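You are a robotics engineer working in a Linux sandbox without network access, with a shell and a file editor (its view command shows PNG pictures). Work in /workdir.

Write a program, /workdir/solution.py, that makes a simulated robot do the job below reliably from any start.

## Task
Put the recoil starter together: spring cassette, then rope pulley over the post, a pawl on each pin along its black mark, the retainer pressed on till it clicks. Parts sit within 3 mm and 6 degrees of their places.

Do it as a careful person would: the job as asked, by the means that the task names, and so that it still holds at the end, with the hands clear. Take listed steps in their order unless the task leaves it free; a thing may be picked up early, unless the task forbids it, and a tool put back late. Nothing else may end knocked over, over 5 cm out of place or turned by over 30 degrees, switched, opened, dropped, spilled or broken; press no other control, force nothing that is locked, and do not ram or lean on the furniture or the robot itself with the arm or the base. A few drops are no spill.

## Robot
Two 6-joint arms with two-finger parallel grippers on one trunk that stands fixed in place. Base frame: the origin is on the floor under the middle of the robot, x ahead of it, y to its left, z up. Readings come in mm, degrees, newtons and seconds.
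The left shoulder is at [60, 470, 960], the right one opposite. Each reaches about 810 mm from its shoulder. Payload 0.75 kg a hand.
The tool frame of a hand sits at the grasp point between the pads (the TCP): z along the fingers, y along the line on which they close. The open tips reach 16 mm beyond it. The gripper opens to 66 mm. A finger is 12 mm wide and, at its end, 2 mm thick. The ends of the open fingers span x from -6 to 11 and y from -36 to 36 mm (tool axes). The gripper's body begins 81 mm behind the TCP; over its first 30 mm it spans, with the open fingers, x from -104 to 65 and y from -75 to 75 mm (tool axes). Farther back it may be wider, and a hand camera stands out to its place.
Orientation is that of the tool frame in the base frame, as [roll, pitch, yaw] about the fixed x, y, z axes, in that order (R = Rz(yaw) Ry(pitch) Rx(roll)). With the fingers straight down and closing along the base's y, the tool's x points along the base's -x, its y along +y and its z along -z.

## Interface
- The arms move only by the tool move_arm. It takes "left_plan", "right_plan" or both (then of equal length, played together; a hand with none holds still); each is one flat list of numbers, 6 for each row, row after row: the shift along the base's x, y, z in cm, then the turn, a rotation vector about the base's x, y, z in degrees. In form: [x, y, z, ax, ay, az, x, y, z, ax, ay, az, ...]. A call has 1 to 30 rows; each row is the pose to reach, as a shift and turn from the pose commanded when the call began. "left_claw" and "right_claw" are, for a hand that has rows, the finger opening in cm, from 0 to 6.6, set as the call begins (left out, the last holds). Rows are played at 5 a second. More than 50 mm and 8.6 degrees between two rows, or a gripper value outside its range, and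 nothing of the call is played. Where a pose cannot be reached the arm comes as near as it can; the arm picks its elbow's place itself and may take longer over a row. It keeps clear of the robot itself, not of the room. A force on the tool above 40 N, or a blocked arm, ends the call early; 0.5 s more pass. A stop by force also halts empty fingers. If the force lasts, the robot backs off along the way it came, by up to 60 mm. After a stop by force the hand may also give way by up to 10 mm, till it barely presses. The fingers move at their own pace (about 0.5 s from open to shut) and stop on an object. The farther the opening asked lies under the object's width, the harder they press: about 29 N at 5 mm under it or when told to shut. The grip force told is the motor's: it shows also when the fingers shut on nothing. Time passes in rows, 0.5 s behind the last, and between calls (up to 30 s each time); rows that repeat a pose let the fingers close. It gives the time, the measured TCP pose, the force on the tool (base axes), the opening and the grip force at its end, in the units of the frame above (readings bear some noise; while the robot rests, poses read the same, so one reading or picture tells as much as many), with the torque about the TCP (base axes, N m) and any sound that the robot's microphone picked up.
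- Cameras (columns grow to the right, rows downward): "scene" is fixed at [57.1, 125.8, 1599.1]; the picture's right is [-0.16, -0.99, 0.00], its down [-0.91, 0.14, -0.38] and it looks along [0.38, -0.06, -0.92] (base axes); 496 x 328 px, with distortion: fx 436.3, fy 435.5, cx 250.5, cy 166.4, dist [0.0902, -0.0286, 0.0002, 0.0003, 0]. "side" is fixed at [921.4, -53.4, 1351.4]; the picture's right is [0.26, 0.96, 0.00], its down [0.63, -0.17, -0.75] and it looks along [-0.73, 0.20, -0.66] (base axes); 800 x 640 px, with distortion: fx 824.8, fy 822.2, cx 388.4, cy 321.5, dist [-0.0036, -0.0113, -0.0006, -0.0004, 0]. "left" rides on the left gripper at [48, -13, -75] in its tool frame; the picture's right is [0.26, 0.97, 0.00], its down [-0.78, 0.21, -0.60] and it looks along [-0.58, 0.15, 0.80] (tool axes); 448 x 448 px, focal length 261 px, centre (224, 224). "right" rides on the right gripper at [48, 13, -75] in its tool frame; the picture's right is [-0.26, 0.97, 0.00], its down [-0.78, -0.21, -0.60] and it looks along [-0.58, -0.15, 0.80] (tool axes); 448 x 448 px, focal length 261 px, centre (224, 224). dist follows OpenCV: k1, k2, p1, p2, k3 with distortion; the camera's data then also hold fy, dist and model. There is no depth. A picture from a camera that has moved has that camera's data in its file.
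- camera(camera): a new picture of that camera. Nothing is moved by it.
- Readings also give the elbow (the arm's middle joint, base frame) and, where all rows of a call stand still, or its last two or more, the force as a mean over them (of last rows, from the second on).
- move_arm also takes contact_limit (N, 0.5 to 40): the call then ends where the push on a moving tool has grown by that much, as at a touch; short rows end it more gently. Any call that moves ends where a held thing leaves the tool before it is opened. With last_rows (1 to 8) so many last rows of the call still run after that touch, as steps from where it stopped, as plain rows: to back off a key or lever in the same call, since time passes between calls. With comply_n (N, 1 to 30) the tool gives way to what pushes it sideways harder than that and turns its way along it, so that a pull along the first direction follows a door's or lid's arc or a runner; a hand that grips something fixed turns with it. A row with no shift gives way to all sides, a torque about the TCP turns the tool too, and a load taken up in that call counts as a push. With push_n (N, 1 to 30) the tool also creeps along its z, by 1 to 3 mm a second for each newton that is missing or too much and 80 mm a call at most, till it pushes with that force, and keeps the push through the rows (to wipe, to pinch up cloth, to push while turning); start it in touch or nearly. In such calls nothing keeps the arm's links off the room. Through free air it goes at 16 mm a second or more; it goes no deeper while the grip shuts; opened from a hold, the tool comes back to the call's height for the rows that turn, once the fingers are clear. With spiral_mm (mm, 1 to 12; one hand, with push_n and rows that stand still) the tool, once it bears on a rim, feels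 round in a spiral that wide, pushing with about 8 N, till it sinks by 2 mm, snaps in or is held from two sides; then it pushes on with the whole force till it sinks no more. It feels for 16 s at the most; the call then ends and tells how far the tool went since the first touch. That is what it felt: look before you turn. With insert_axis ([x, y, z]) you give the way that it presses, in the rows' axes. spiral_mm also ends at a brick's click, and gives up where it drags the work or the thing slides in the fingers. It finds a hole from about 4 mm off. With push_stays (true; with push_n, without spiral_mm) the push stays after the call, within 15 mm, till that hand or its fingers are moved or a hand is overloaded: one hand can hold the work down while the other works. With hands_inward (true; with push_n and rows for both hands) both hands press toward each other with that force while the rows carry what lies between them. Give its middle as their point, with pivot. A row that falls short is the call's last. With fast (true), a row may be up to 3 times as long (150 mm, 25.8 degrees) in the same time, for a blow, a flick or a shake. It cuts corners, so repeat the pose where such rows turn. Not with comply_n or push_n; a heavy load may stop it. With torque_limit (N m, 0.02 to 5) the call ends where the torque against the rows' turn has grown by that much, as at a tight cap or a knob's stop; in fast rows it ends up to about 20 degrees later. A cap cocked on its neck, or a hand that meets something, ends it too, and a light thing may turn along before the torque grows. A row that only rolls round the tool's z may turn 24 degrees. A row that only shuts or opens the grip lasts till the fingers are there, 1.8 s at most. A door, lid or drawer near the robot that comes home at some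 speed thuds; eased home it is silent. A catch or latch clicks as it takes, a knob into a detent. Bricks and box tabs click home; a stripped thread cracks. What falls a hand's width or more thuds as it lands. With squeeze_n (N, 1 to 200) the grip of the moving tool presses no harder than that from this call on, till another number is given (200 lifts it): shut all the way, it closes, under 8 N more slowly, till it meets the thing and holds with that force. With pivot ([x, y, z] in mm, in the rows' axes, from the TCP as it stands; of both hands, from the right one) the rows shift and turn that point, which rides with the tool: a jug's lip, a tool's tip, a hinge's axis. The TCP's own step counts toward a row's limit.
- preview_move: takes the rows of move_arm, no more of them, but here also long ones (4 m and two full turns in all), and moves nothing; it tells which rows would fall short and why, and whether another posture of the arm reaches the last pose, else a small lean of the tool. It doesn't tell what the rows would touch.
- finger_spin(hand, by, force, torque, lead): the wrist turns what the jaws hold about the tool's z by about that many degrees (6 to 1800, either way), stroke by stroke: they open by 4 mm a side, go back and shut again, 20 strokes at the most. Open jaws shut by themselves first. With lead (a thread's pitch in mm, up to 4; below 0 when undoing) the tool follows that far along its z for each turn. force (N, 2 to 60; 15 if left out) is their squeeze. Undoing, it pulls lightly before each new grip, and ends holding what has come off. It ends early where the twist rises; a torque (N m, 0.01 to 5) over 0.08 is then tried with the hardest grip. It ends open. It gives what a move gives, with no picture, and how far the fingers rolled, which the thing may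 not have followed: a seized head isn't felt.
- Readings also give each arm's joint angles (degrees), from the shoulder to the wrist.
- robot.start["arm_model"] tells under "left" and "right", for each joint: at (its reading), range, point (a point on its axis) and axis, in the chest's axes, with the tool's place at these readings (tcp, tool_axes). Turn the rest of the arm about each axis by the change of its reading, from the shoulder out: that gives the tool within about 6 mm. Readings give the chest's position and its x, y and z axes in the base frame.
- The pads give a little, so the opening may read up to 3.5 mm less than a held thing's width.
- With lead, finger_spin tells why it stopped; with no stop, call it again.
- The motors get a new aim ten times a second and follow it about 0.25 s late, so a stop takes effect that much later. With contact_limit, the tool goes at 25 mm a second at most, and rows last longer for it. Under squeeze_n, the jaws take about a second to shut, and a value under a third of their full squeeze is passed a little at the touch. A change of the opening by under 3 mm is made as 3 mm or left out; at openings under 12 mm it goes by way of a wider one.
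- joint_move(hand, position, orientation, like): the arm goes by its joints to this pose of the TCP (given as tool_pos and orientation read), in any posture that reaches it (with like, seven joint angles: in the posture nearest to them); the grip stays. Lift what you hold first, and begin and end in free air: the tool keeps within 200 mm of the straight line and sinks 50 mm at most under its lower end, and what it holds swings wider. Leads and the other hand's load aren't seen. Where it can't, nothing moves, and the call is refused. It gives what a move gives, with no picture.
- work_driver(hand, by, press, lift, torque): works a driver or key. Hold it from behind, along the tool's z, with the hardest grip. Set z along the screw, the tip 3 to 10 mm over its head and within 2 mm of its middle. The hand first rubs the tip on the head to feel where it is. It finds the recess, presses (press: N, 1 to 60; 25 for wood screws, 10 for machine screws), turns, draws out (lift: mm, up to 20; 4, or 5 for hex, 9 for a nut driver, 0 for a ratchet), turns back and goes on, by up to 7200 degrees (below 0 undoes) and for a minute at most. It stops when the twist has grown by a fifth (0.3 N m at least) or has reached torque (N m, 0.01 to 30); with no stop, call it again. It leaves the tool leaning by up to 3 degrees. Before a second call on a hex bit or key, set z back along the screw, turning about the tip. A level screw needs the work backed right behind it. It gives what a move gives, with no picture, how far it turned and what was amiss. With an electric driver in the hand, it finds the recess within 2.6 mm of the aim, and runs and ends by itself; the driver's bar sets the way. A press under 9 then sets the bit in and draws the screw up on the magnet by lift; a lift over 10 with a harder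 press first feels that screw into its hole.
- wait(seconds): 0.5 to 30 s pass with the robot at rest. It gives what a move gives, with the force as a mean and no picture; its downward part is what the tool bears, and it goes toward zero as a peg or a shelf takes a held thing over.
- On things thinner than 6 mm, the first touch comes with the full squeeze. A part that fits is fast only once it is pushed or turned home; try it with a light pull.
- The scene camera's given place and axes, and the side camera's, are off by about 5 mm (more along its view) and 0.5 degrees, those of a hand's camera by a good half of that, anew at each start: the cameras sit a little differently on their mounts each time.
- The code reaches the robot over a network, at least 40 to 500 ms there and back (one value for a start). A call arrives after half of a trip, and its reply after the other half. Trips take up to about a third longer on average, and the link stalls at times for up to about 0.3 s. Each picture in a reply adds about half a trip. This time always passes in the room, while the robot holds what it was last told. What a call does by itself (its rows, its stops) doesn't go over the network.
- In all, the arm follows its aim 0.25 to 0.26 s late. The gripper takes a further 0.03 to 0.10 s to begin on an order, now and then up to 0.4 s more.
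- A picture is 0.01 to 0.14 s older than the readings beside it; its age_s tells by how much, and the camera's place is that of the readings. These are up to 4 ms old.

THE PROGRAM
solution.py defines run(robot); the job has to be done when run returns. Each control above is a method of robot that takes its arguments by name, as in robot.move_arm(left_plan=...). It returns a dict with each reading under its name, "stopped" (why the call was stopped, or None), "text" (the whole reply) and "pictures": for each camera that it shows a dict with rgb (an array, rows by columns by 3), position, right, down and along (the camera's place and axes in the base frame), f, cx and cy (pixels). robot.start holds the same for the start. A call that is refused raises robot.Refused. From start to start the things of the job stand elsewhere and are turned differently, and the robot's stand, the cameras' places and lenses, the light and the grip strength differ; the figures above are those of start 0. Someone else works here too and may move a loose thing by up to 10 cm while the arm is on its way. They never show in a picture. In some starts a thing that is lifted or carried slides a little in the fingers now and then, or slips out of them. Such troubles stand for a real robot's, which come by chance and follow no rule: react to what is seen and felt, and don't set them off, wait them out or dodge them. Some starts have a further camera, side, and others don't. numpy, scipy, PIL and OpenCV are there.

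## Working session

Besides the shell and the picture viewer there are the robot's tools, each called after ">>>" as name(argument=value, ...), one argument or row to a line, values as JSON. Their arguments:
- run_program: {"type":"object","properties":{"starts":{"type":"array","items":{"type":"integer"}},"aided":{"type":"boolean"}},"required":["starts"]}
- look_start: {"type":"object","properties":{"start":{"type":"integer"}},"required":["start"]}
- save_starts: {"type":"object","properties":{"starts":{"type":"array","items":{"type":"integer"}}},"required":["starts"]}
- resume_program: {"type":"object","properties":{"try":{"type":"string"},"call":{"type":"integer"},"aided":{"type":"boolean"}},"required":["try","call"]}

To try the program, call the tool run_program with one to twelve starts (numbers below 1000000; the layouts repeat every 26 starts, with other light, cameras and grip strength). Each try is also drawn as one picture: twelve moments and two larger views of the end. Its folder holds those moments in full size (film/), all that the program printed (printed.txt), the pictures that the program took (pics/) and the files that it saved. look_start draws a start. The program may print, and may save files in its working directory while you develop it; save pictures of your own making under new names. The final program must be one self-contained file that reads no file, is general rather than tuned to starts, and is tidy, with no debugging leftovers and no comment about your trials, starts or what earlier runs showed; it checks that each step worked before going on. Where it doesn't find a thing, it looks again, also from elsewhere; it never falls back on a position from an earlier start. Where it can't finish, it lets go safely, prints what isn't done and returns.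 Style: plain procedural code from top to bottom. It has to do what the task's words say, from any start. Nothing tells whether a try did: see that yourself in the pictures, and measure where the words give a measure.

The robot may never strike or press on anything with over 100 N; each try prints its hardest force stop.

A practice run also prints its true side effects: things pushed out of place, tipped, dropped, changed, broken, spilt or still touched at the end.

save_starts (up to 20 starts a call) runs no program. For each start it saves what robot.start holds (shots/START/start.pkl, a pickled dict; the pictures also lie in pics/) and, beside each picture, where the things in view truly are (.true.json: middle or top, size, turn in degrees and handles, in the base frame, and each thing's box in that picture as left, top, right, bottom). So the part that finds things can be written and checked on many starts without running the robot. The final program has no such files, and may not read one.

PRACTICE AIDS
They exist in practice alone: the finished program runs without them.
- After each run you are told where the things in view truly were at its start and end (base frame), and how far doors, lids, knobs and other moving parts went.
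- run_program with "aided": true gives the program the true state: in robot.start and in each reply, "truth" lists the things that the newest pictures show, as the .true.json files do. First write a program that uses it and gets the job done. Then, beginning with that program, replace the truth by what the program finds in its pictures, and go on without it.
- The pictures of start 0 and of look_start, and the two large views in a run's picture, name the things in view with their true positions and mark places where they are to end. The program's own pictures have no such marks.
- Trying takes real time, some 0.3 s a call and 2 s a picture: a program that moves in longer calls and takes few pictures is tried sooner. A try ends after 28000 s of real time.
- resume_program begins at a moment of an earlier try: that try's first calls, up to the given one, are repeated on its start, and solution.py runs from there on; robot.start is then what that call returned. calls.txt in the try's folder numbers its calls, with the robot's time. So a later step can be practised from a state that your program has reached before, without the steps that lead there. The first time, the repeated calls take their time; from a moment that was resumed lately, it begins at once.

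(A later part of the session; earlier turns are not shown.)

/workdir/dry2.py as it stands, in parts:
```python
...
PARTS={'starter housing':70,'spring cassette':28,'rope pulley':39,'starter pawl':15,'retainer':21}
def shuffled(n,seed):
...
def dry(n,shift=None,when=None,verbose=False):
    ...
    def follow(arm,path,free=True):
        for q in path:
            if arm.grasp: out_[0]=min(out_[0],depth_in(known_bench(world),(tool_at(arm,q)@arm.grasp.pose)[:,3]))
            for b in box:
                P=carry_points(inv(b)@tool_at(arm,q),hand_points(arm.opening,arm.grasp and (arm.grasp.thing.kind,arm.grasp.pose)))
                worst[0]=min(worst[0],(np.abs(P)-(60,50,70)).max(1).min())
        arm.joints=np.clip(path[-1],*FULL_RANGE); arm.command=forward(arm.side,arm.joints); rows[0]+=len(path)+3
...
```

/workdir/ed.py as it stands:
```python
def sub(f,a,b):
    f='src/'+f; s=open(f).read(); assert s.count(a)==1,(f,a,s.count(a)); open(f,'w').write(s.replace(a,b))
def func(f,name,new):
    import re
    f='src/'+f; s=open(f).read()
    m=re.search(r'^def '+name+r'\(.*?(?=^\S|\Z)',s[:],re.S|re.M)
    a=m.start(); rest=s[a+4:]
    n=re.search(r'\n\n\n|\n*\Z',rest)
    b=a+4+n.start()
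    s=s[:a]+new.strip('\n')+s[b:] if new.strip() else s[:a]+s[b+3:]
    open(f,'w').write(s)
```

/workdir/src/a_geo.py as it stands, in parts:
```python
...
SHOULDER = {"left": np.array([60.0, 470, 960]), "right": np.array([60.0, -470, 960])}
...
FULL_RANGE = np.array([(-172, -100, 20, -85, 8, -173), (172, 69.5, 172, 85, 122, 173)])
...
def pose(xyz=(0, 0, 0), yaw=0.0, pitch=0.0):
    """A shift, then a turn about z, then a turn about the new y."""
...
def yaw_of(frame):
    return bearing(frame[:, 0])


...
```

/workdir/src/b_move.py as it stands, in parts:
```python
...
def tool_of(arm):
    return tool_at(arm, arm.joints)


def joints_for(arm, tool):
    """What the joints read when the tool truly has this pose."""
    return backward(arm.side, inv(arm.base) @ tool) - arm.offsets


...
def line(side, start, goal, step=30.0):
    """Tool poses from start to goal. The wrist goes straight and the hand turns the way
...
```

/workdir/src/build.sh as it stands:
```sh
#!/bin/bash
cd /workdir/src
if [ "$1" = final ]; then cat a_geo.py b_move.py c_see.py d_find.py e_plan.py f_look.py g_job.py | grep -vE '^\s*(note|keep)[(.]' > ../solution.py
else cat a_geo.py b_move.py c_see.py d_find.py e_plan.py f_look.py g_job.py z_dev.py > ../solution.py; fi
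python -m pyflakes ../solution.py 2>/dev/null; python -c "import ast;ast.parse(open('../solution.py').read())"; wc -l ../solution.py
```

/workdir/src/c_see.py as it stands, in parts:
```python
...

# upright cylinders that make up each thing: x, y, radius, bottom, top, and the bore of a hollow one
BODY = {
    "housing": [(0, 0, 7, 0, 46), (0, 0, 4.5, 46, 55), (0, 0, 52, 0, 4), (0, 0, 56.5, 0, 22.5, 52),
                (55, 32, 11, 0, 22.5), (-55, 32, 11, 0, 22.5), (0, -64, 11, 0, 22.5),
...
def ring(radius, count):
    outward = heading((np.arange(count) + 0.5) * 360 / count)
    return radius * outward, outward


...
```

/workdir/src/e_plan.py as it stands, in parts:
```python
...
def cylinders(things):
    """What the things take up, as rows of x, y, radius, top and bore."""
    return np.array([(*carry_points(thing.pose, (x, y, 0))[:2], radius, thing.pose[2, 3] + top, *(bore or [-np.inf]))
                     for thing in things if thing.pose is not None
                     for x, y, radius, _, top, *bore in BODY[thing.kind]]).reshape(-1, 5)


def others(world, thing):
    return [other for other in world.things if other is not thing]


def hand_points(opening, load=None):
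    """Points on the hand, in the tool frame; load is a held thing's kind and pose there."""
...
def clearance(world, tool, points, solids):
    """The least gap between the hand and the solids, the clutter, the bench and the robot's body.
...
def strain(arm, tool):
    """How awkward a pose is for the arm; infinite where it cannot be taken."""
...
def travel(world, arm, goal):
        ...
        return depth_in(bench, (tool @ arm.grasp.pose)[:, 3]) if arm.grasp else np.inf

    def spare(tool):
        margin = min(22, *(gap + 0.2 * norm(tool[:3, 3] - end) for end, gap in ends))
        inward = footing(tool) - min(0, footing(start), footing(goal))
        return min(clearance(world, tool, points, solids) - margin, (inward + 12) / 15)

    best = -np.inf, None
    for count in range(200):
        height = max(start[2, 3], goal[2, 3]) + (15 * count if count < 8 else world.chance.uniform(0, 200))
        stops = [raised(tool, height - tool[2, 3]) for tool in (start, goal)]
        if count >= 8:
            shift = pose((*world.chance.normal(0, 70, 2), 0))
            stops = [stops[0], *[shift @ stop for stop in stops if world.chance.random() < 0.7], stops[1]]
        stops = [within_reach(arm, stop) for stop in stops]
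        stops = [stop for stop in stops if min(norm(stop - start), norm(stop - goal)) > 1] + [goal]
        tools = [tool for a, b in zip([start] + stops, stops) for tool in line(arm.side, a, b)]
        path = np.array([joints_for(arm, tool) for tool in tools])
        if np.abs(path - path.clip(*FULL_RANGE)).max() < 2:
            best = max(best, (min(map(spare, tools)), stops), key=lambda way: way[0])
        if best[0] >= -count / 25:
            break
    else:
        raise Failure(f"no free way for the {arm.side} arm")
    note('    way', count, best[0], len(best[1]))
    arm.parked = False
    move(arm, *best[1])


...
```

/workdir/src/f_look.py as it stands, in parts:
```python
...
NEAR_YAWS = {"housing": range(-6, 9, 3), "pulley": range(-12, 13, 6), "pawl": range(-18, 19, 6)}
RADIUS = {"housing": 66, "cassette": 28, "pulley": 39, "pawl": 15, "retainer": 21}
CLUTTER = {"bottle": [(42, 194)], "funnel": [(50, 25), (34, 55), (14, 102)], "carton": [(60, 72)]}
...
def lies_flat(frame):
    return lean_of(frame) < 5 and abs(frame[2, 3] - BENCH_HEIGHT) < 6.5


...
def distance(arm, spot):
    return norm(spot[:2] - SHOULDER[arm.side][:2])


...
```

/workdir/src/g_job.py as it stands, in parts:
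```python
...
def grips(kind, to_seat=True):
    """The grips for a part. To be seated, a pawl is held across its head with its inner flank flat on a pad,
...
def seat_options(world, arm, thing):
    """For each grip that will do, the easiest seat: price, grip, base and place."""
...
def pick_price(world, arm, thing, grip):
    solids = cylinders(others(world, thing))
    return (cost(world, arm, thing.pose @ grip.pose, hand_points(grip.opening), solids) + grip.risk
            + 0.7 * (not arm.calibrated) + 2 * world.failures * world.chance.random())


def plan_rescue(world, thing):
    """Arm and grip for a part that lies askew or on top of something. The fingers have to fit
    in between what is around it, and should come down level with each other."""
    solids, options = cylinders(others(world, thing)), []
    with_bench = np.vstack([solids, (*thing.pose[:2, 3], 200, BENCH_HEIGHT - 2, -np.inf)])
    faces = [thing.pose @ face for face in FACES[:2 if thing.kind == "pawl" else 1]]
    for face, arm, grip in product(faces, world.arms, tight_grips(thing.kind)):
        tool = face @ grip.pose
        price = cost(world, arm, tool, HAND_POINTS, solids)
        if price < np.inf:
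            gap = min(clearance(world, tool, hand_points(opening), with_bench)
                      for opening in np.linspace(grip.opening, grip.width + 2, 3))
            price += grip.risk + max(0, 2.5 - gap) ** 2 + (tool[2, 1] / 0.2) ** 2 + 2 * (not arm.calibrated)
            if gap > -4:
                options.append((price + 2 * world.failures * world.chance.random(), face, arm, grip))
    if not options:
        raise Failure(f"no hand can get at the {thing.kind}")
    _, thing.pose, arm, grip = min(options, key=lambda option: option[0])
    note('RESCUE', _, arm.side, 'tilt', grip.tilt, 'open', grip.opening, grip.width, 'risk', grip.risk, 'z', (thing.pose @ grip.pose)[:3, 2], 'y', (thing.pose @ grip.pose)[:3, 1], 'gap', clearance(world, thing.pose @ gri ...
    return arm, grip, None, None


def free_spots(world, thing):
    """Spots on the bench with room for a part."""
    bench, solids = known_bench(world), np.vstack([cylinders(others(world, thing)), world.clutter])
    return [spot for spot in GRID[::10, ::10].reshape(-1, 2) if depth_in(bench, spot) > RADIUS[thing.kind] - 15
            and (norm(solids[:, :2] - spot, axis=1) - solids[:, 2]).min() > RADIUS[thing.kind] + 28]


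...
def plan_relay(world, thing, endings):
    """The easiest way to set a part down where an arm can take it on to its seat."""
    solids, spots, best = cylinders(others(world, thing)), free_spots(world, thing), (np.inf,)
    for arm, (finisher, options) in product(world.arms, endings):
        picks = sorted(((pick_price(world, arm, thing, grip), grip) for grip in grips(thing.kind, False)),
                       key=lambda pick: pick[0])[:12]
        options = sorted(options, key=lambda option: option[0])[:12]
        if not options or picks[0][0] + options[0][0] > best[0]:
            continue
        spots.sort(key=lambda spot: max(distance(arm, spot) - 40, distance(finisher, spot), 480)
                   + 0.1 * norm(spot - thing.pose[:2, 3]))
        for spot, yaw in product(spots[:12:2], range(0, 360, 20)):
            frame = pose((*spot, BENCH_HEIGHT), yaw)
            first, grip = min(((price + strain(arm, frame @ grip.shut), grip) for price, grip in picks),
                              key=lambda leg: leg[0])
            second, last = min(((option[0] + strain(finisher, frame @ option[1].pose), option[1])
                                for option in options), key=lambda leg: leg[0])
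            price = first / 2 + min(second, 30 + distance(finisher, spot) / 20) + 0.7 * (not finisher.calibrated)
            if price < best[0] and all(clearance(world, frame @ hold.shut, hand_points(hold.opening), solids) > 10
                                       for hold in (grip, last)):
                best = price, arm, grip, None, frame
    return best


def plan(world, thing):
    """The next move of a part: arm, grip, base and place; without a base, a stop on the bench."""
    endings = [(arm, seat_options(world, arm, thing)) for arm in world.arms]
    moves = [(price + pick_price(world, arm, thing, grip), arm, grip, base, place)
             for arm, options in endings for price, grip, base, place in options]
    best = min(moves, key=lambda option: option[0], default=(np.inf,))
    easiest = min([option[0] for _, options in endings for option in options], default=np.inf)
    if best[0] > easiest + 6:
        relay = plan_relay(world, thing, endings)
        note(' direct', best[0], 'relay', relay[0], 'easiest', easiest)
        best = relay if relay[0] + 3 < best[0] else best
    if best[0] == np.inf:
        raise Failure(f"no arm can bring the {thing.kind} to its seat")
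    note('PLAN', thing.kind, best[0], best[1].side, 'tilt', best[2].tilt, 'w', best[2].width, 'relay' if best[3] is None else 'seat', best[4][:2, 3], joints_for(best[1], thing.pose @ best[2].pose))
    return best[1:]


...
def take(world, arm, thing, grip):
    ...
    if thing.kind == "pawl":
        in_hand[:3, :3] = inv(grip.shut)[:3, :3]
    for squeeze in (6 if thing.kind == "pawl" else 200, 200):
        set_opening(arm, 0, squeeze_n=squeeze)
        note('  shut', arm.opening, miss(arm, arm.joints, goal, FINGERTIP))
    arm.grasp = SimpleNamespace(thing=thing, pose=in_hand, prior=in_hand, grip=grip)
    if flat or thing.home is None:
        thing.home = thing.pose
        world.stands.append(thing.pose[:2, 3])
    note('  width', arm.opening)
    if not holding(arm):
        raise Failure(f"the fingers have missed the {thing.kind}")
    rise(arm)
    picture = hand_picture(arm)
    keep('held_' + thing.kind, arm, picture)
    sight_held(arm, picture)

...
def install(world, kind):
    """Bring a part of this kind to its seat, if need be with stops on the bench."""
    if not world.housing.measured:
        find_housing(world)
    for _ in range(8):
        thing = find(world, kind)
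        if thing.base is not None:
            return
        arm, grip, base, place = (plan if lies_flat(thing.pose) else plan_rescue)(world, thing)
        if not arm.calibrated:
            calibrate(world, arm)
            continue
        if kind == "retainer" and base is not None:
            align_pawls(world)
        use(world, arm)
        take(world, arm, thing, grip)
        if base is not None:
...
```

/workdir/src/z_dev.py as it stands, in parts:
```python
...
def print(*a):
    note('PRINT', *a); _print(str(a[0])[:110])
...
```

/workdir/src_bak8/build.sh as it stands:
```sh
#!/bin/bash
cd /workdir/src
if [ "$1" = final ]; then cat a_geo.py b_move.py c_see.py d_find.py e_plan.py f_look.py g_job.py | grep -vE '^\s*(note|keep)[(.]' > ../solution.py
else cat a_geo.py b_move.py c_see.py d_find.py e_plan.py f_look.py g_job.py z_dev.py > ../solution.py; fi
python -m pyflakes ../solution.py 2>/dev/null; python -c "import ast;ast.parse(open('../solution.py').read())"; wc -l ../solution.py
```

```bash
cd /workdir && cat > _t.py <<'E'
from dry2 import *
for n in (5,75,63):
    print('==',n)
    for t in shuffled(n,n):
        if t['name'] in (*PARTS,'fuel bottle','funnel','hose clips carton'):
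            c=np.array(t['centre'][:2]); print('   ',t['name'],c,round(t['yaw']),[int(norm(c-SHOULDER[k][:2])) for k in SHOULDER])
    dry(n,verbose=True)
E
python _t.py | cut -c1-200
```

```text
== 5
    starter housing [476.  28.] -161 [606, 648]
    spring cassette [438. 381.] 55 [388, 930]
    rope pulley [417. 140.] -164 [486, 707]
    starter pawl [505. -99.] 65 [722, 579]
    starter pawl [537. -60.] 142 [713, 629]
    retainer [513. 163.] -158 [546, 778]
    fuel bottle [530. 389.] -45 [476, 979]
    funnel [643. 304.] 0 [606, 969]
    hose clips carton [721. 149.] -31 [734, 905]
5 FAIL['no arm can bring the pawl to its seat.', 'no arm can bring the pawl to its seat.', 'no arm can bring the pawl to its seat.', 'no arm can bring the pawl to its seat.']Not done: pawl, pawl, reta
     PLAN cassette 5 left tilt -20 w 54 seat [0. 0.] [-24. 36. 114. 38. 34. 63.]
     PLAN pulley 1 left tilt 10 w 52 seat [0. 0.] [-44. 42. 94. 5. 35. -22.]
== 75
    starter housing [360. -24.] 59 [578, 537]
    spring cassette [410. 120.] 121 [494, 686]
    rope pulley [227. 192.] 116 [323, 682]
    starter pawl [234.  43.] 121 [461, 541]
    starter pawl [226.  84.] 104 [420, 578]
    retainer [ 499. -174.] -54 [779, 529]
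    fuel bottle [460. 318.] -45 [427, 883]
    funnel [573. 233.] 0 [565, 870]
    hose clips carton [651.  78.] -31 [709, 805]
75 FAIL['no arm can bring the pawl to its seat.', 'no arm can bring the pawl to its seat.', 'no arm can bring the pawl to its seat.', 'no arm can bring the pawl to its seat.']Not done: pawl, retainer 
     PLAN cassette 1 left tilt 10 w 54 seat [0. 0.] [-45. 44. 91. -0. 34. 0.]
     PLAN pulley 6 left tilt -20 w 52 seat [0. 0.] [-49. 33. 116. -21. 46. -32.]
     PLAN pawl 5 left tilt -15 w 10 seat [-17. 0.] [-60. 46. 90. -20. 49. -66.]
     PINCH 2 right 15 yaw -0 [ 52. 46. 77. 6. 55. -68.]
== 63
    starter housing [410.  94.] -109 [513, 663]
    spring cassette [415. 258.] -2 [412, 810]
    rope pulley [271.  54.] -118 [466, 564]
    starter pawl [221. 243.] -82 [278, 731]
    starter pawl [285. 385.] -29 [240, 883]
    retainer [257. 127.] -64 [395, 628]
    fuel bottle [389. 389.] -45 [338, 919]
    funnel [502. 304.] 0 [472, 891]
    hose clips carton [580. 149.] -31 [611, 808]
63 ok['no free way for the left arm.', 'no free way for the left arm.', 'no free way for the left arm.', 'no free way for the left arm.'] housing [395.  99.] rows 1484 cpu 15 carton 22 out -35
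     PLAN cassette 0 left tilt -5 w 54 seat [0. 0.] [-34. 38. 105. 8. 38. 80.]
     PLAN pulley 0 left tilt -5 w 52 seat [0. 0.] [-62. 46. 85. -4. 53. -34.]
     PLAN pawl 3 left tilt -30 w 10 relay [260. 220.] [-42. 37. 119. -24. 51. -19.]
     PLAN pawl 4 left tilt -30 w 10 relay [260. 220.] [-42. 37. 119. -24. 51. -19.]
     PLAN pawl 8 left tilt 5 w 10 seat [-17. 0.] [-19. 23. 143. -17. 16. 127.]
     PLAN pawl 3 left tilt -30 w 10 relay [260. 220.] [-42. 37. 119. -24. 51. -19.]
     PLAN pawl 3 left tilt -30 w 10 relay [260. 220.] [-42. 37. 119. -24. 51. -19.]
     PLAN pawl 5 left tilt -35 w 10 relay [260. 220.] [-35. 37. 123. -38. 49. -21.]
     PLAN pawl 3 left tilt -15 w 10 seat [17. 0.] [-45. 34. 116. -13. 43. -24.]
     PLAN retainer 1 left tilt -10 w 20 seat [0. 0.] [-55. 38. 104. -12. 44. -46.]
     PINCH 1 left 15 yaw -0 [-49. 39. 91. 5. 46. -45.]
     PINCH 1 left 15 yaw 180 [-46. 53. 65. -3. 67. -38.]
```

```bash
cd /workdir && cat > _t.py <<'E'
from dry2 import *
np.set_printoptions(precision=1)
P=s.plan
def plan(world,thing):
    try: return P(world,thing)
    except Failure:
        if world.failures==0:
            print('thing',thing.pose[:2,3],round(yaw_of(thing.pose)),'pulley yaw',yaw_of(world.pulley.pose))
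            for arm in world.arms:
                o=seat_options(world,arm,thing); print(arm.side,'seat options',len(o),min([x[0] for x in o],default=None),'picks',sorted(round(pick_price(world,arm,thing,g),1) for g in grips('pawl',False))[:4])
            print('spots',len(free_spots(world,thing)),np.array(free_spots(world,thing))[:12].tolist())
        raise
s.plan=plan
for n in (5,75): dry(n)
E
python _t.py | cut -c1-250
```

```text
thing [542.1 -53.7] -128 pulley yaw -130.58494714260368
left seat options 17 0.9153972962519785 picks [inf, inf, inf, inf]
right seat options 0 None picks [np.float64(8.5), np.float64(8.7), np.float64(8.8), np.float64(9.1)]
spots 55 [[420.0, 160.0], [440.0, 160.0], [440.0, 180.0], [440.0, 200.0], [440.0, 220.0], [440.0, 240.0], [440.0, 260.0], [440.0, 280.0], [440.0, 300.0], [440.0, 320.0], [440.0, 340.0], [440.0, 360.0]]
5 FAIL['no arm can bring the pawl to its seat.', 'no arm can bring the pawl to its seat.', 'no arm can bring the pawl to its seat.', 'no arm can bring the pawl to its seat.']Not done: pawl, pawl, retainer housing [470.5  42.6] rows 870 cpu 7 carton 7
thing [233.3  85.6] -166 pulley yaw 14.130162908685664
left seat options 17 1.323105034080861 picks [np.float64(2.2), np.float64(2.6), np.float64(2.9), np.float64(3.3)]
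right seat options 25 0.5224551356765358 picks [np.float64(inf), np.float64(inf), np.float64(inf), np.float64(inf)]
spots 151 [[240.0, 60.0], [240.0, 80.0], [240.0, 100.0], [240.0, 120.0], [240.0, 140.0], [240.0, 160.0], [240.0, 180.0], [260.0, 40.0], [260.0, 60.0], [260.0, 80.0], [260.0, 100.0], [260.0, 120.0]]
75 FAIL['no arm can bring the pawl to its seat.', 'no arm can bring the pawl to its seat.', 'no arm can bring the pawl to its seat.', 'no arm can bring the pawl to its seat.']Not done: pawl, retainer housing [373.5 -31.9] rows 1043 cpu 11 carton 75 o
```

```bash
cd /workdir && cat > _e.py <<'E'
from ed import *
func('e_plan.py','known_bench','''
def footprint(thing):
    """A ring of points round a thing's middle under which there must be bench, with room to spare."""
    return thing.pose[:2, 3] + ring(RADIUS[thing.kind] - 15, 12)[0]


def known_bench(world):
    """The outline of where the bench is known to be: between the things that stand or stood on it."""
    corners = [footprint(thing) for thing in world.things if thing.pose is not None] + world.stands
    return cv2.convexHull(np.vstack([*corners, world.clutter[:3, :2]]).astype(np.float32))
''')
sub('g_job.py','world.stands.append(thing.pose[:2, 3])','world.stands.append(footprint(thing))')
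sub('g_job.py','min() > RADIUS[thing.kind] + 28]','min() > RADIUS[thing.kind] + 28 - 4 * world.failures]')
sub('g_job.py','''        for spot, yaw in product(spots[:12:2], range(0, 360, 20)):
''','''        for (rank, spot), yaw in product(enumerate(spots[:12:2] + spots[12:100:8]), range(0, 360, 20)):
''')
sub('g_job.py','''            price = first / 2 + min(second, 30 + distance(finisher, spot) / 20) + 0.7 * (not finisher.calibrated)
''','''            price = (first / 2 + min(second, 30 + distance(finisher, spot) / 20)
                     + 0.7 * (not finisher.calibrated) + 0.1 * rank)
''')
s=open('src/f_look.py').read(); line=[l for l in s.split('\n') if l.startswith('RADIUS = ')][0]
sub('f_look.py',line+'\n','')
sub('c_see.py','# upright cylinders that make up each thing','# how far each thing reaches out from its axis\n'+line+'\n\n# upright cylinders that make up each thing')
E
python _e.py && src/build.sh && (OMP_NUM_THREADS=1 python dry2.py 'range(0,70)' > d1.txt 2>&1 &) ; OMP_NUM_THREADS=1 timeout 550 python dry2.py 'range(70,140)' > d2.txt 2>&1; sleep 20; cat d1.txt d2.txt | wc -l; cat d1.txt d2.txt | grep -v '^[0-9]* ok\[\]\( lengthwise\)\? housing' | cut -c1-260; grep -c lengthwise d1.txt d2.txt
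```

```text
1942 ../solution.py
140
5 ok['no arm can bring the pawl to its seat.', 'the pawl cannot be brought within reach.', 'no arm can bring the pawl to its seat.'] housing [470.  43.] rows 2897 cpu 20 carton 55 out -114
63 ok['no free way for the left arm.', 'no free way for the left arm.'] housing [395.  99.] rows 1579 cpu 11 carton 22 out 0
89 ok['no free way for the left arm.'] housing [405.  68.] rows 1801 cpu 13 carton 32 out 0
113 ok['no free way for the left arm.'] housing [367. 107.] rows 1698 cpu 10 carton 4 out -15
123 ok['no free way for the left arm.'] housing [384. -10.] rows 1683 cpu 8 carton 20 out 0
d1.txt:7
d2.txt:4
```

```bash
cd /workdir && cat > _t.py <<'E'
from dry2 import *
np.set_printoptions(precision=0)
TR=s.travel
def travel(world,arm,goal):
    try: return TR(world,arm,goal)
    except Failure:
        start=tool_of(arm); path=np.array([joints_for(arm,t) for t in line(arm.side,start,goal)])
        points = hand_points(arm.opening, arm.grasp and (arm.grasp.thing.kind, arm.grasp.pose)); solids = cylinders(others(world, arm.grasp and arm.grasp.thing))
        print('  NOWAY',bool(arm.grasp),start[:3,3],path[0],'->',goal[:3,3],path[-1],'over',np.abs(path-path.clip(*FULL_RANGE)).max(0),'gap',[round(clearance(world,t,points,solids)) for t in line(arm.side,start,goal)[::4]])
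        raise
s.travel=travel
for n in (63,89,113,123): dry(n)
dry(5,verbose=True)
E
python _t.py | cut -c1-260
```

```text
  NOWAY False [273. 364. 823.] [-35.   0. 143.  16.  40.  68.] -> [222. 242. 782.] [-42.  26. 121. -21.  60. -24.] over [0. 0. 0. 0. 0. 0.] gap [20, 12, 2, 11, 17, 13, 12, 13]
  NOWAY False [273. 364. 823.] [-35.   0. 143.  16.  40.  68.] -> [222. 242. 782.] [-42.  26. 121. -21.  60. -24.] over [0. 0. 0. 0. 0. 0.] gap [23, 15, 5, 14, 17, 13, 12, 13]
63 ok['no free way for the left arm.', 'no free way for the left arm.'] housing [395.  99.] rows 1579 cpu 11 carton 22 out 0
  NOWAY True [235. 227. 796.] [-45.  20. 122. -17.  54. -32.] -> [398.  65. 799.] [-57.  44.  76.  23.  59.  88.] over [0. 0. 0. 0. 0. 0.] gap [10, 10, 10, 21, 33, 45, 44, 23, 12, 25]
89 ok['no free way for the left arm.'] housing [405.  68.] rows 1801 cpu 12 carton 32 out 0
  NOWAY True [239. 165. 796.] [-51.  26. 111. -19.  57. -41.] -> [368. 100. 799.] [-54.  50.  65.  10.  84.  26.] over [0. 0. 0. 0. 0. 0.] gap [10, 10, 32, 32, 12, 25]
113 ok['no free way for the left arm.'] housing [367. 107.] rows 1698 cpu 9 carton 4 out -15
  NOWAY True [237. 154. 796.] [-53.  28. 107. -17.  60. -38.] -> [385.  -3. 799.] [ -50.   47.   70.  -20.   52. -119.] over [0. 0. 0. 0. 0. 0.] gap [10, 10, 39, 38, 12, 25]
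123 ok['no free way for the left arm.'] housing [384. -10.] rows 1683 cpu 9 carton 20 out 0
5 ok['no arm can bring the pawl to its seat.', 'the pawl cannot be brought within reach.', 'no arm can bring the pawl to its seat.'] housing [470.  43.] rows 2897 cpu 18 carton 55 out -114
     PLAN cassette 5 left tilt -20 w 54 seat [0. 0.] [-24. 36. 114. 38. 34. 63.]
     PLAN pulley 1 left tilt 10 w 52 seat [0. 0.] [-44. 42. 94. 5. 35. -22.]
     PLAN pawl 12 right tilt 45 w 10 relay [400. 140.] [ 30. 64. 61. 60. 42. -97.]
     PLAN pawl 12 right tilt 45 w 10 relay [400. 140.] [ 30. 64. 61. 60. 42. -97.]
     PLAN pawl 2 left tilt 10 w 10 seat [-17. 0.] [-48. 45. 90. 14. 44. -88.]
     PLAN pawl 67 right tilt 15 w 10 relay [520. -80.] [ 43. 60. 58. -16. 55. 67.]
     PLAN pawl 68 right tilt 15 w 10 relay [520. -80.] [41. 60. 59. -4. 47. 13.]
     PLAN pawl 67 right tilt 15 w 10 relay [520. -80.] [41. 60. 59. -4. 47. 13.]
     PLAN pawl 68 right tilt 15 w 10 relay [520. -80.] [41. 60. 59. -4. 47. 13.]
     PLAN pawl 67 right tilt 20 w 10 relay [520. -80.] [42. 57. 66. -6. 37. 15.]
     PLAN pawl 67 right tilt 10 w 10 relay [520. -80.] [41. 64. 50. -2. 56. 11.]
     PLAN pawl 67 right tilt 10 w 10 relay [520. -80.] [41. 64. 50. -2. 56. 11.]
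     PLAN pawl 67 right tilt 15 w 10 relay [520. -80.] [41. 60. 59. -4. 47. 13.]
     PLAN pawl 69 right tilt 10 w 10 relay [500. -80.] [42. 65. 47. -6. 59. 36.]
     PLAN pawl 9 right tilt -30 w 10 relay [400. 120.] [31. 64. 55. 35. 60. 83.]
     PLAN pawl 6 left tilt 5 w 10 seat [17. 0.] [-44. 48. 82. -6. 51. 111.]
     PLAN retainer 1 left tilt 10 w 20 seat [0. 0.] [-34. 51. 75. 1. 44. -5.]
     PINCH 1 left 15 yaw -0 [-46. 56. 58. 2. 61. -18.]
     PINCH 3 left 15 yaw -180 [-49. 59. 53. 6. 54. -24.]
```

```bash
cd /workdir && cat > _e.py <<'E'
from ed import *
sub('e_plan.py','''        return min(clearance(world, tool, points, solids) - margin, (inward + 12) / 15)
''','''        return min((clearance(world, tool, points, solids) - margin) * 22 / max(margin, 8), (inward + 12) / 12)
''')
sub('e_plan.py','for count in range(200):','for count in range(320):')
sub('e_plan.py','if best[0] >= -count / 25:','if best[0] >= -count / 22:')
sub('g_job.py','''            price = (first / 2 + min(second, 30 + distance(finisher, spot) / 20)
                     + 0.7 * (not finisher.calibrated) + 0.1 * rank)
''','''            if distance(finisher, spot) < distance(finisher, thing.pose[:2, 3]) - 40:
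                second = min(second, 30 + distance(finisher, spot) / 20)
            price = first / 2 + second + 0.7 * (not finisher.calibrated) + 0.1 * rank
''')
sub('g_job.py','''    """The easiest way to set a part down where an arm can take it on to its seat."""''','''    """The easiest way to set a part down where an arm can take it on to its seat, or at least nearer to that arm."""''')
E
python _e.py && src/build.sh && (OMP_NUM_THREADS=1 python dry2.py '[5,63,89,113,123,75]+list(range(140,200))' > d1.txt 2>&1 &) ; OMP_NUM_THREADS=1 timeout 550 python dry2.py 'range(200,266)' > d2.txt 2>&1; sleep 25; cat d1.txt d2.txt | wc -l; cat d1.txt d2.txt | grep -v '^[0-9]* ok\[\]\( lengthwise\)\? housing' | cut -c1-260; grep -c lengthwise d1.txt d2.txt; cat d1.txt d2.txt | awk '{print $(NF-2)}' | sort -n | head -8 | tr '\n' ' '; cat d1.txt d2.txt | awk '{print $NF}' | sort -n | head -12 | tr '\n' ' '
```

```text
1943 ../solution.py
131
5 FAIL['no arm can bring the pawl to its seat.', 'no arm can bring the pawl to its seat.', 'no arm can bring the pawl to its seat.', 'no arm can bring the pawl to its seat.']Not done: pawl, retainer housing [470.  43.] rows 1309 cpu 10 carton 71 out -38
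148 ok['no arm can bring the pawl to its seat.'] housing [495.   5.] rows 1582 cpu 6 carton 9 out 0
167 ok['no free way for the left arm.'] housing [335.  93.] rows 1263 cpu 8 carton 19 out -12
262 FAIL['no arm can bring the pawl to its seat.', 'no arm can bring the pawl to its seat.', 'no arm can bring the pawl to its seat.', 'no arm can bring the pawl to its seat.']Not done: pawl, retainer housing [477. -43.] rows 1312 cpu 14 carton 52 out -22
d1.txt:9
d2.txt:3
-2 0 3 3 3 4 4 5 -131 -38 -34 -29 -25 -25 -23 -23 -22 -19 -15 -14 
```

```bash
cd /workdir && cat > _t.py <<'E'
from dry2 import *
np.set_printoptions(precision=1)
P=s.plan
def plan(world,thing):
    try: return P(world,thing)
    except Failure:
        if world.failures in (0,5):
            print('thing',thing.pose[:2,3],round(yaw_of(thing.pose)),'pulley yaw',round(yaw_of(world.pulley.pose)),'f',world.failures)
            for arm in world.arms:
                o=seat_options(world,arm,thing); print('  ',arm.side,'seat options',len(o),round(min([x[0] for x in o],default=-1),1),'picks',np.array(sorted(round(pick_price(world,arm,thing,g),1) for g in grips('pawl',False))[:4]))
            sp=sorted(free_spots(world,thing),key=lambda p:max(distance(a,p) for a in world.arms))
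            print('   spots',len(sp),[(*map(int,p),*[int(distance(a,p)) for a in world.arms]) for p in sp[:4]])
        raise
s.plan=plan
for n in (5,262):
    for t in shuffled(n,n):
        if t['name'] in (*PARTS,'hose clips carton') and n>5:
            c=np.array(t['centre'][:2]); print('   ',t['name'],c,round(t['yaw']),[int(norm(c-SHOULDER[k][:2])) for k in SHOULDER])
    dry(n,verbose=True)
E
python _t.py | cut -c1-200; cat d1.txt d2.txt | awk '$(NF-2)<1' | cut -c1-100
```

```text
thing [ 511.5 -102.2] 155 pulley yaw -131 f 0
   left seat options 9 1.0 picks [inf inf inf inf]
   right seat options 0 -1 picks [0.9 1.3 1.4 1.8]
   spots 67 [(400, 140, 473, 698), (400, 160, 460, 715), (420, 160, 475, 725), (400, 180, 446, 733)]
5 ok['no arm can bring the pawl to its seat.', 'no arm can bring the pawl to its seat.', 'no arm can bring the pawl to its seat.', 'no arm can bring the pawl to its seat.'] housing [470.5  42.6] rows 
     PLAN cassette 5 left tilt -20 w 54 seat [0. 0.] [-24 36. 114 37 33 63. ]
     PLAN pulley 1 left tilt 10 w 52 seat [0. 0.] [-43 41 93 5 35 -22]
     PLAN pawl 12 right tilt 45 w 10 relay [400. 140.] [ 29 64 61 59 42 -97]
     PLAN pawl 12 right tilt 45 w 10 relay [400. 140.] [ 29 64 61 59 42 -97]
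     PLAN pawl 2 left tilt 10 w 10 seat [-17. 0.] [-48 44 90 14 43 -87]
     PLAN pawl 8 right tilt -35 w 10 relay [400. 120.] [ 50 57 71. -47. 45 -82]
     PLAN pawl 6 left tilt 15 w 10 seat [17. 0.] [-40 50 78 -16 57 120]
     PLAN retainer 1 left tilt 10 w 20 seat [0. 0.] [-34 51 74 1 43 -5]
     PINCH 1 left 15 yaw -0 [-45 55 58 1 61 -18. ]
     PINCH 3 left 15 yaw -180 [-48 59. 52 6 54 -23]
    starter housing [490.4 -35. ] -59 [663, 611]
    spring cassette [506.7 161.7] 145 [542, 773]
    rope pulley [333.4 275.9] 109 [335, 794]
    starter pawl [556.6  36.1] -104 [659, 709]
    starter pawl [424.2 102.7] -59 [517, 678]
    retainer [471.3 317. ] -11 [438, 887]
    hose clips carton [720.9 148.6] -31 [734, 905]
thing [549.1  37.9] -14 pulley yaw -59 f 0
   left seat options 0 -1 picks [inf inf inf inf]
   right seat options 28 1.0 picks [inf inf inf inf]
   spots 114 [(400, 40, 548, 612), (420, 40, 560, 624), (360, 140, 445, 679), (380, 140, 459, 688)]
thing [549.1  37.9] -14 pulley yaw -59 f 0
   left seat options 0 -1 picks [inf inf inf inf]
   right seat options 15 1.4 picks [inf inf inf inf]
   spots 135 [(400, 40, 548, 612), (420, 40, 560, 624), (400, 60, 532, 629), (380, 80, 504, 636)]
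thing [549.1  37.9] -14 pulley yaw -59 f 5
   left seat options 0 -1 picks [inf inf inf inf]
   right seat options 15 1.4 picks [inf inf inf inf]
   spots 163 [(420, 20, 576, 608), (400, 40, 548, 612), (420, 40, 560, 624), (400, 60, 532, 629)]
262 FAIL['no arm can bring the pawl to its seat.', 'no arm can bring the pawl to its seat.', 'no arm can bring the pawl to its seat.', 'no arm can bring the pawl to its seat.']Not done: pawl, retainer
     PLAN cassette 7 left tilt -30 w 54 seat [0. 0.] [-46 59 65 34 60 69]
     PLAN pulley 8 left tilt 30 w 52 seat [0. 0.] [-22 38 107 -24 58 152]
     PLAN pawl 2 left tilt 0 w 10 relay [400. 40.] [-46 51 74 -0. 53 113]
     PLAN pawl 6 right tilt 10 w 10 seat [17. 0.] [56 66 44. -1 59 8]
     PINCH 3 right 15 yaw -180 [44 58 54 -0 52 1]
202 ok[] housing [382.  33.] rows 1643 cpu 5 carton -2 out -3
258 ok[] lengthwise housing [498.  70.] rows 1442 cpu 5 carton 0 out -3
```

```bash
cd /workdir && cat > _t.py <<'E'
from dry2 import *
np.set_printoptions(precision=1)
P=s.plan
def plan(world,thing):
    try: return P(world,thing)
    except Failure:
        if thing.kind=='pawl':
            solids=cylinders(others(world,thing))
            for arm in world.arms:
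                g=[(round(strain(arm,thing.pose@g.pose),1),round(clearance(world,thing.pose@g.pose,hand_points(g.opening),solids),1),g.tilt,g.width) for g in grips('pawl',False)]
                print(arm.side,sorted([tuple(map(float,x)) for x in g if x[0]<99],key=lambda x:-x[1])[:4])
            return s.plan_rescue(world,thing)
        raise
s.plan=plan
dry(262,verbose=True); print([l for l in s.NOTES if l.startswith('RESC')])
E
python _t.py | cut -c1-250 | tail -22
```

```text
left [(8.9, -5.5, 45.0, 10.5), (7.1, -5.7, 40.0, 10.5), (9.7, -5.8, 30.0, 10.5), (5.9, -5.8, 35.0, 10.5)]
right []
262 ok[] housing [477.1 -42.9] rows 2041 cpu 9 carton 49 out -22
     PLAN cassette 7 left tilt -30 w 54 seat [0. 0.] [-46 59 65 34 60 69]
     PLAN pulley 8 left tilt 30 w 52 seat [0. 0.] [-22 38 107 -24 58 152]
     PLAN pawl 3 left tilt 15 w 10 relay [400. 40.] [-40 63 50 5 51 -18]
     PLAN pawl 2 right tilt 15 w 10 seat [-17. 0.] [ 55 62 53 4 49 -16]
     PLAN pawl 2 left tilt 0 w 10 relay [400. 40.] [-46 51 74 -0. 53 92. ]
     PLAN pawl 2 right tilt 15 w 10 seat [17. 0.] [57. 62 54 -2 48 9]
     PLAN retainer 6 left tilt -30 w 20 seat [0. 0.] [-30 54 75 21 74. 34]
     PINCH 3 right 15 yaw -180 [44 58 54 -0 52 1]
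     PINCH 1 right 15 yaw -0 [47 53 62 -1. 53 5]
['RESCUE 18.69 left tilt -25 open 25.91 10.5 risk 5.4 z [ 0.3 -0.2 -0.9] y [ 0.3 -0.9  0.3] gap -0.09']
```

```bash
cd /workdir && cat > _e.py <<'E'
from ed import *
sub('g_job.py','''    """The next move of a part: arm, grip, base and place; without a base, a stop on the bench."""
''','''    """The next move of a part: arm, grip, base and place; without a base, a stop on the bench."""
    if not lies_flat(thing.pose) or world.failures > 1 and hemmed_in(world, thing):
        return plan_rescue(world, thing)
''')
sub('g_job.py','(plan if lies_flat(thing.pose) else plan_rescue)(world, thing)','plan(world, thing)')
sub('g_job.py','''def plan_rescue(world, thing):
    """Arm and grip for a part that lies askew or on top of something. The fingers have to fit
    in between what is around it, and should come down level with each other."""''','''def hemmed_in(world, thing):
    return all(pick_price(world, arm, thing, grip) == np.inf
               for arm, grip in product(world.arms, grips(thing.kind, False)))


def plan_rescue(world, thing):
    """Arm and grip for a part that lies askew, hemmed in or on top of something. The fingers have
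    to fit in between what is around it, and should come down level with each other."""''')
E
python _e.py && src/build.sh && (OMP_NUM_THREADS=1 python dry2.py '[262]+list(range(266,330))' > d1.txt 2>&1 &) ; OMP_NUM_THREADS=1 timeout 550 python dry2.py 'range(330,395)' > d2.txt 2>&1; sleep 25; cat d1.txt d2.txt | wc -l; cat d1.txt d2.txt | grep -v '^[0-9]* ok\[\]\( lengthwise\)\? housing' | cut -c1-260; grep -c lengthwise d1.txt d2.txt
```

```text
1950 ../solution.py
130
262 ok['no arm can bring the pawl to its seat.', 'no arm can bring the pawl to its seat.', 'no arm can bring the pawl to its seat.', 'no arm can bring the pawl to its seat.'] housing [477. -43.] rows 2167 cpu 12 carton 35 out -22
302 ok['no arm can bring the pawl to its seat.', 'no arm can bring the pawl to its seat.'] lengthwise housing [473.  59.] rows 1747 cpu 11 carton 10 out -3
321 FAIL['no arm can bring the cassette to its seat', 'no arm can bring the cassette to its seat', 'no arm can bring the cassette to its seat', 'no arm can bring the cassette to its seat']Not done: cassette, pulley, pawl, pawl, retainer housing [516.  94.] row
349 ok['no arm can bring the cassette to its seat', 'no arm can bring the cassette to its seat', 'no hand can get at the cassette.', 'no hand can get at the cassette.'] housing [361.  78.] rows 1269 cpu 8 carton -5 out 0
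364 ok['no arm can bring the cassette to its seat'] lengthwise housing [325. 133.] rows 1365 cpu 8 carton 4 out 0
392 FAIL['no arm can bring the pawl to its seat.', 'no arm can bring the pawl to its seat.', 'no arm can bring the pawl to its seat.', 'no arm can bring the pawl to its seat.']Not done: pawl, retainer housing [469.  83.] rows 1538 cpu 11 carton 32 out 0
d1.txt:7
d2.txt:4
```

```bash
cd /workdir && wc -l solution.py src/*.py && cat drops.txt resume.txt 2>/dev/null; cat src/build.sh
```

```text
  1950 solution.py
   128 src/a_geo.py
   182 src/b_move.py
   307 src/c_see.py
   122 src/d_find.py
   144 src/e_plan.py
   416 src/f_look.py
   541 src/g_job.py
   108 src/x_exp1.py
    17 src/x_exp2.py
    15 src/x_exp3.py
    35 src/x_exp4.py
    30 src/x_exp5.py
   110 src/z_dev.py
  4105 total
056_start189/w_retainer_387.pkl
#!/bin/bash
cd /workdir/src
if [ "$1" = final ]; then cat a_geo.py b_move.py c_see.py d_find.py e_plan.py f_look.py g_job.py | grep -vE '^\s*(note|keep)[(.]' > ../solution.py
else cat a_geo.py b_move.py c_see.py d_find.py e_plan.py f_look.py g_job.py z_dev.py > ../solution.py; fi
python -m pyflakes ../solution.py 2>/dev/null; python -c "import ast;ast.parse(open('../solution.py').read())"; wc -l ../solution.py
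```

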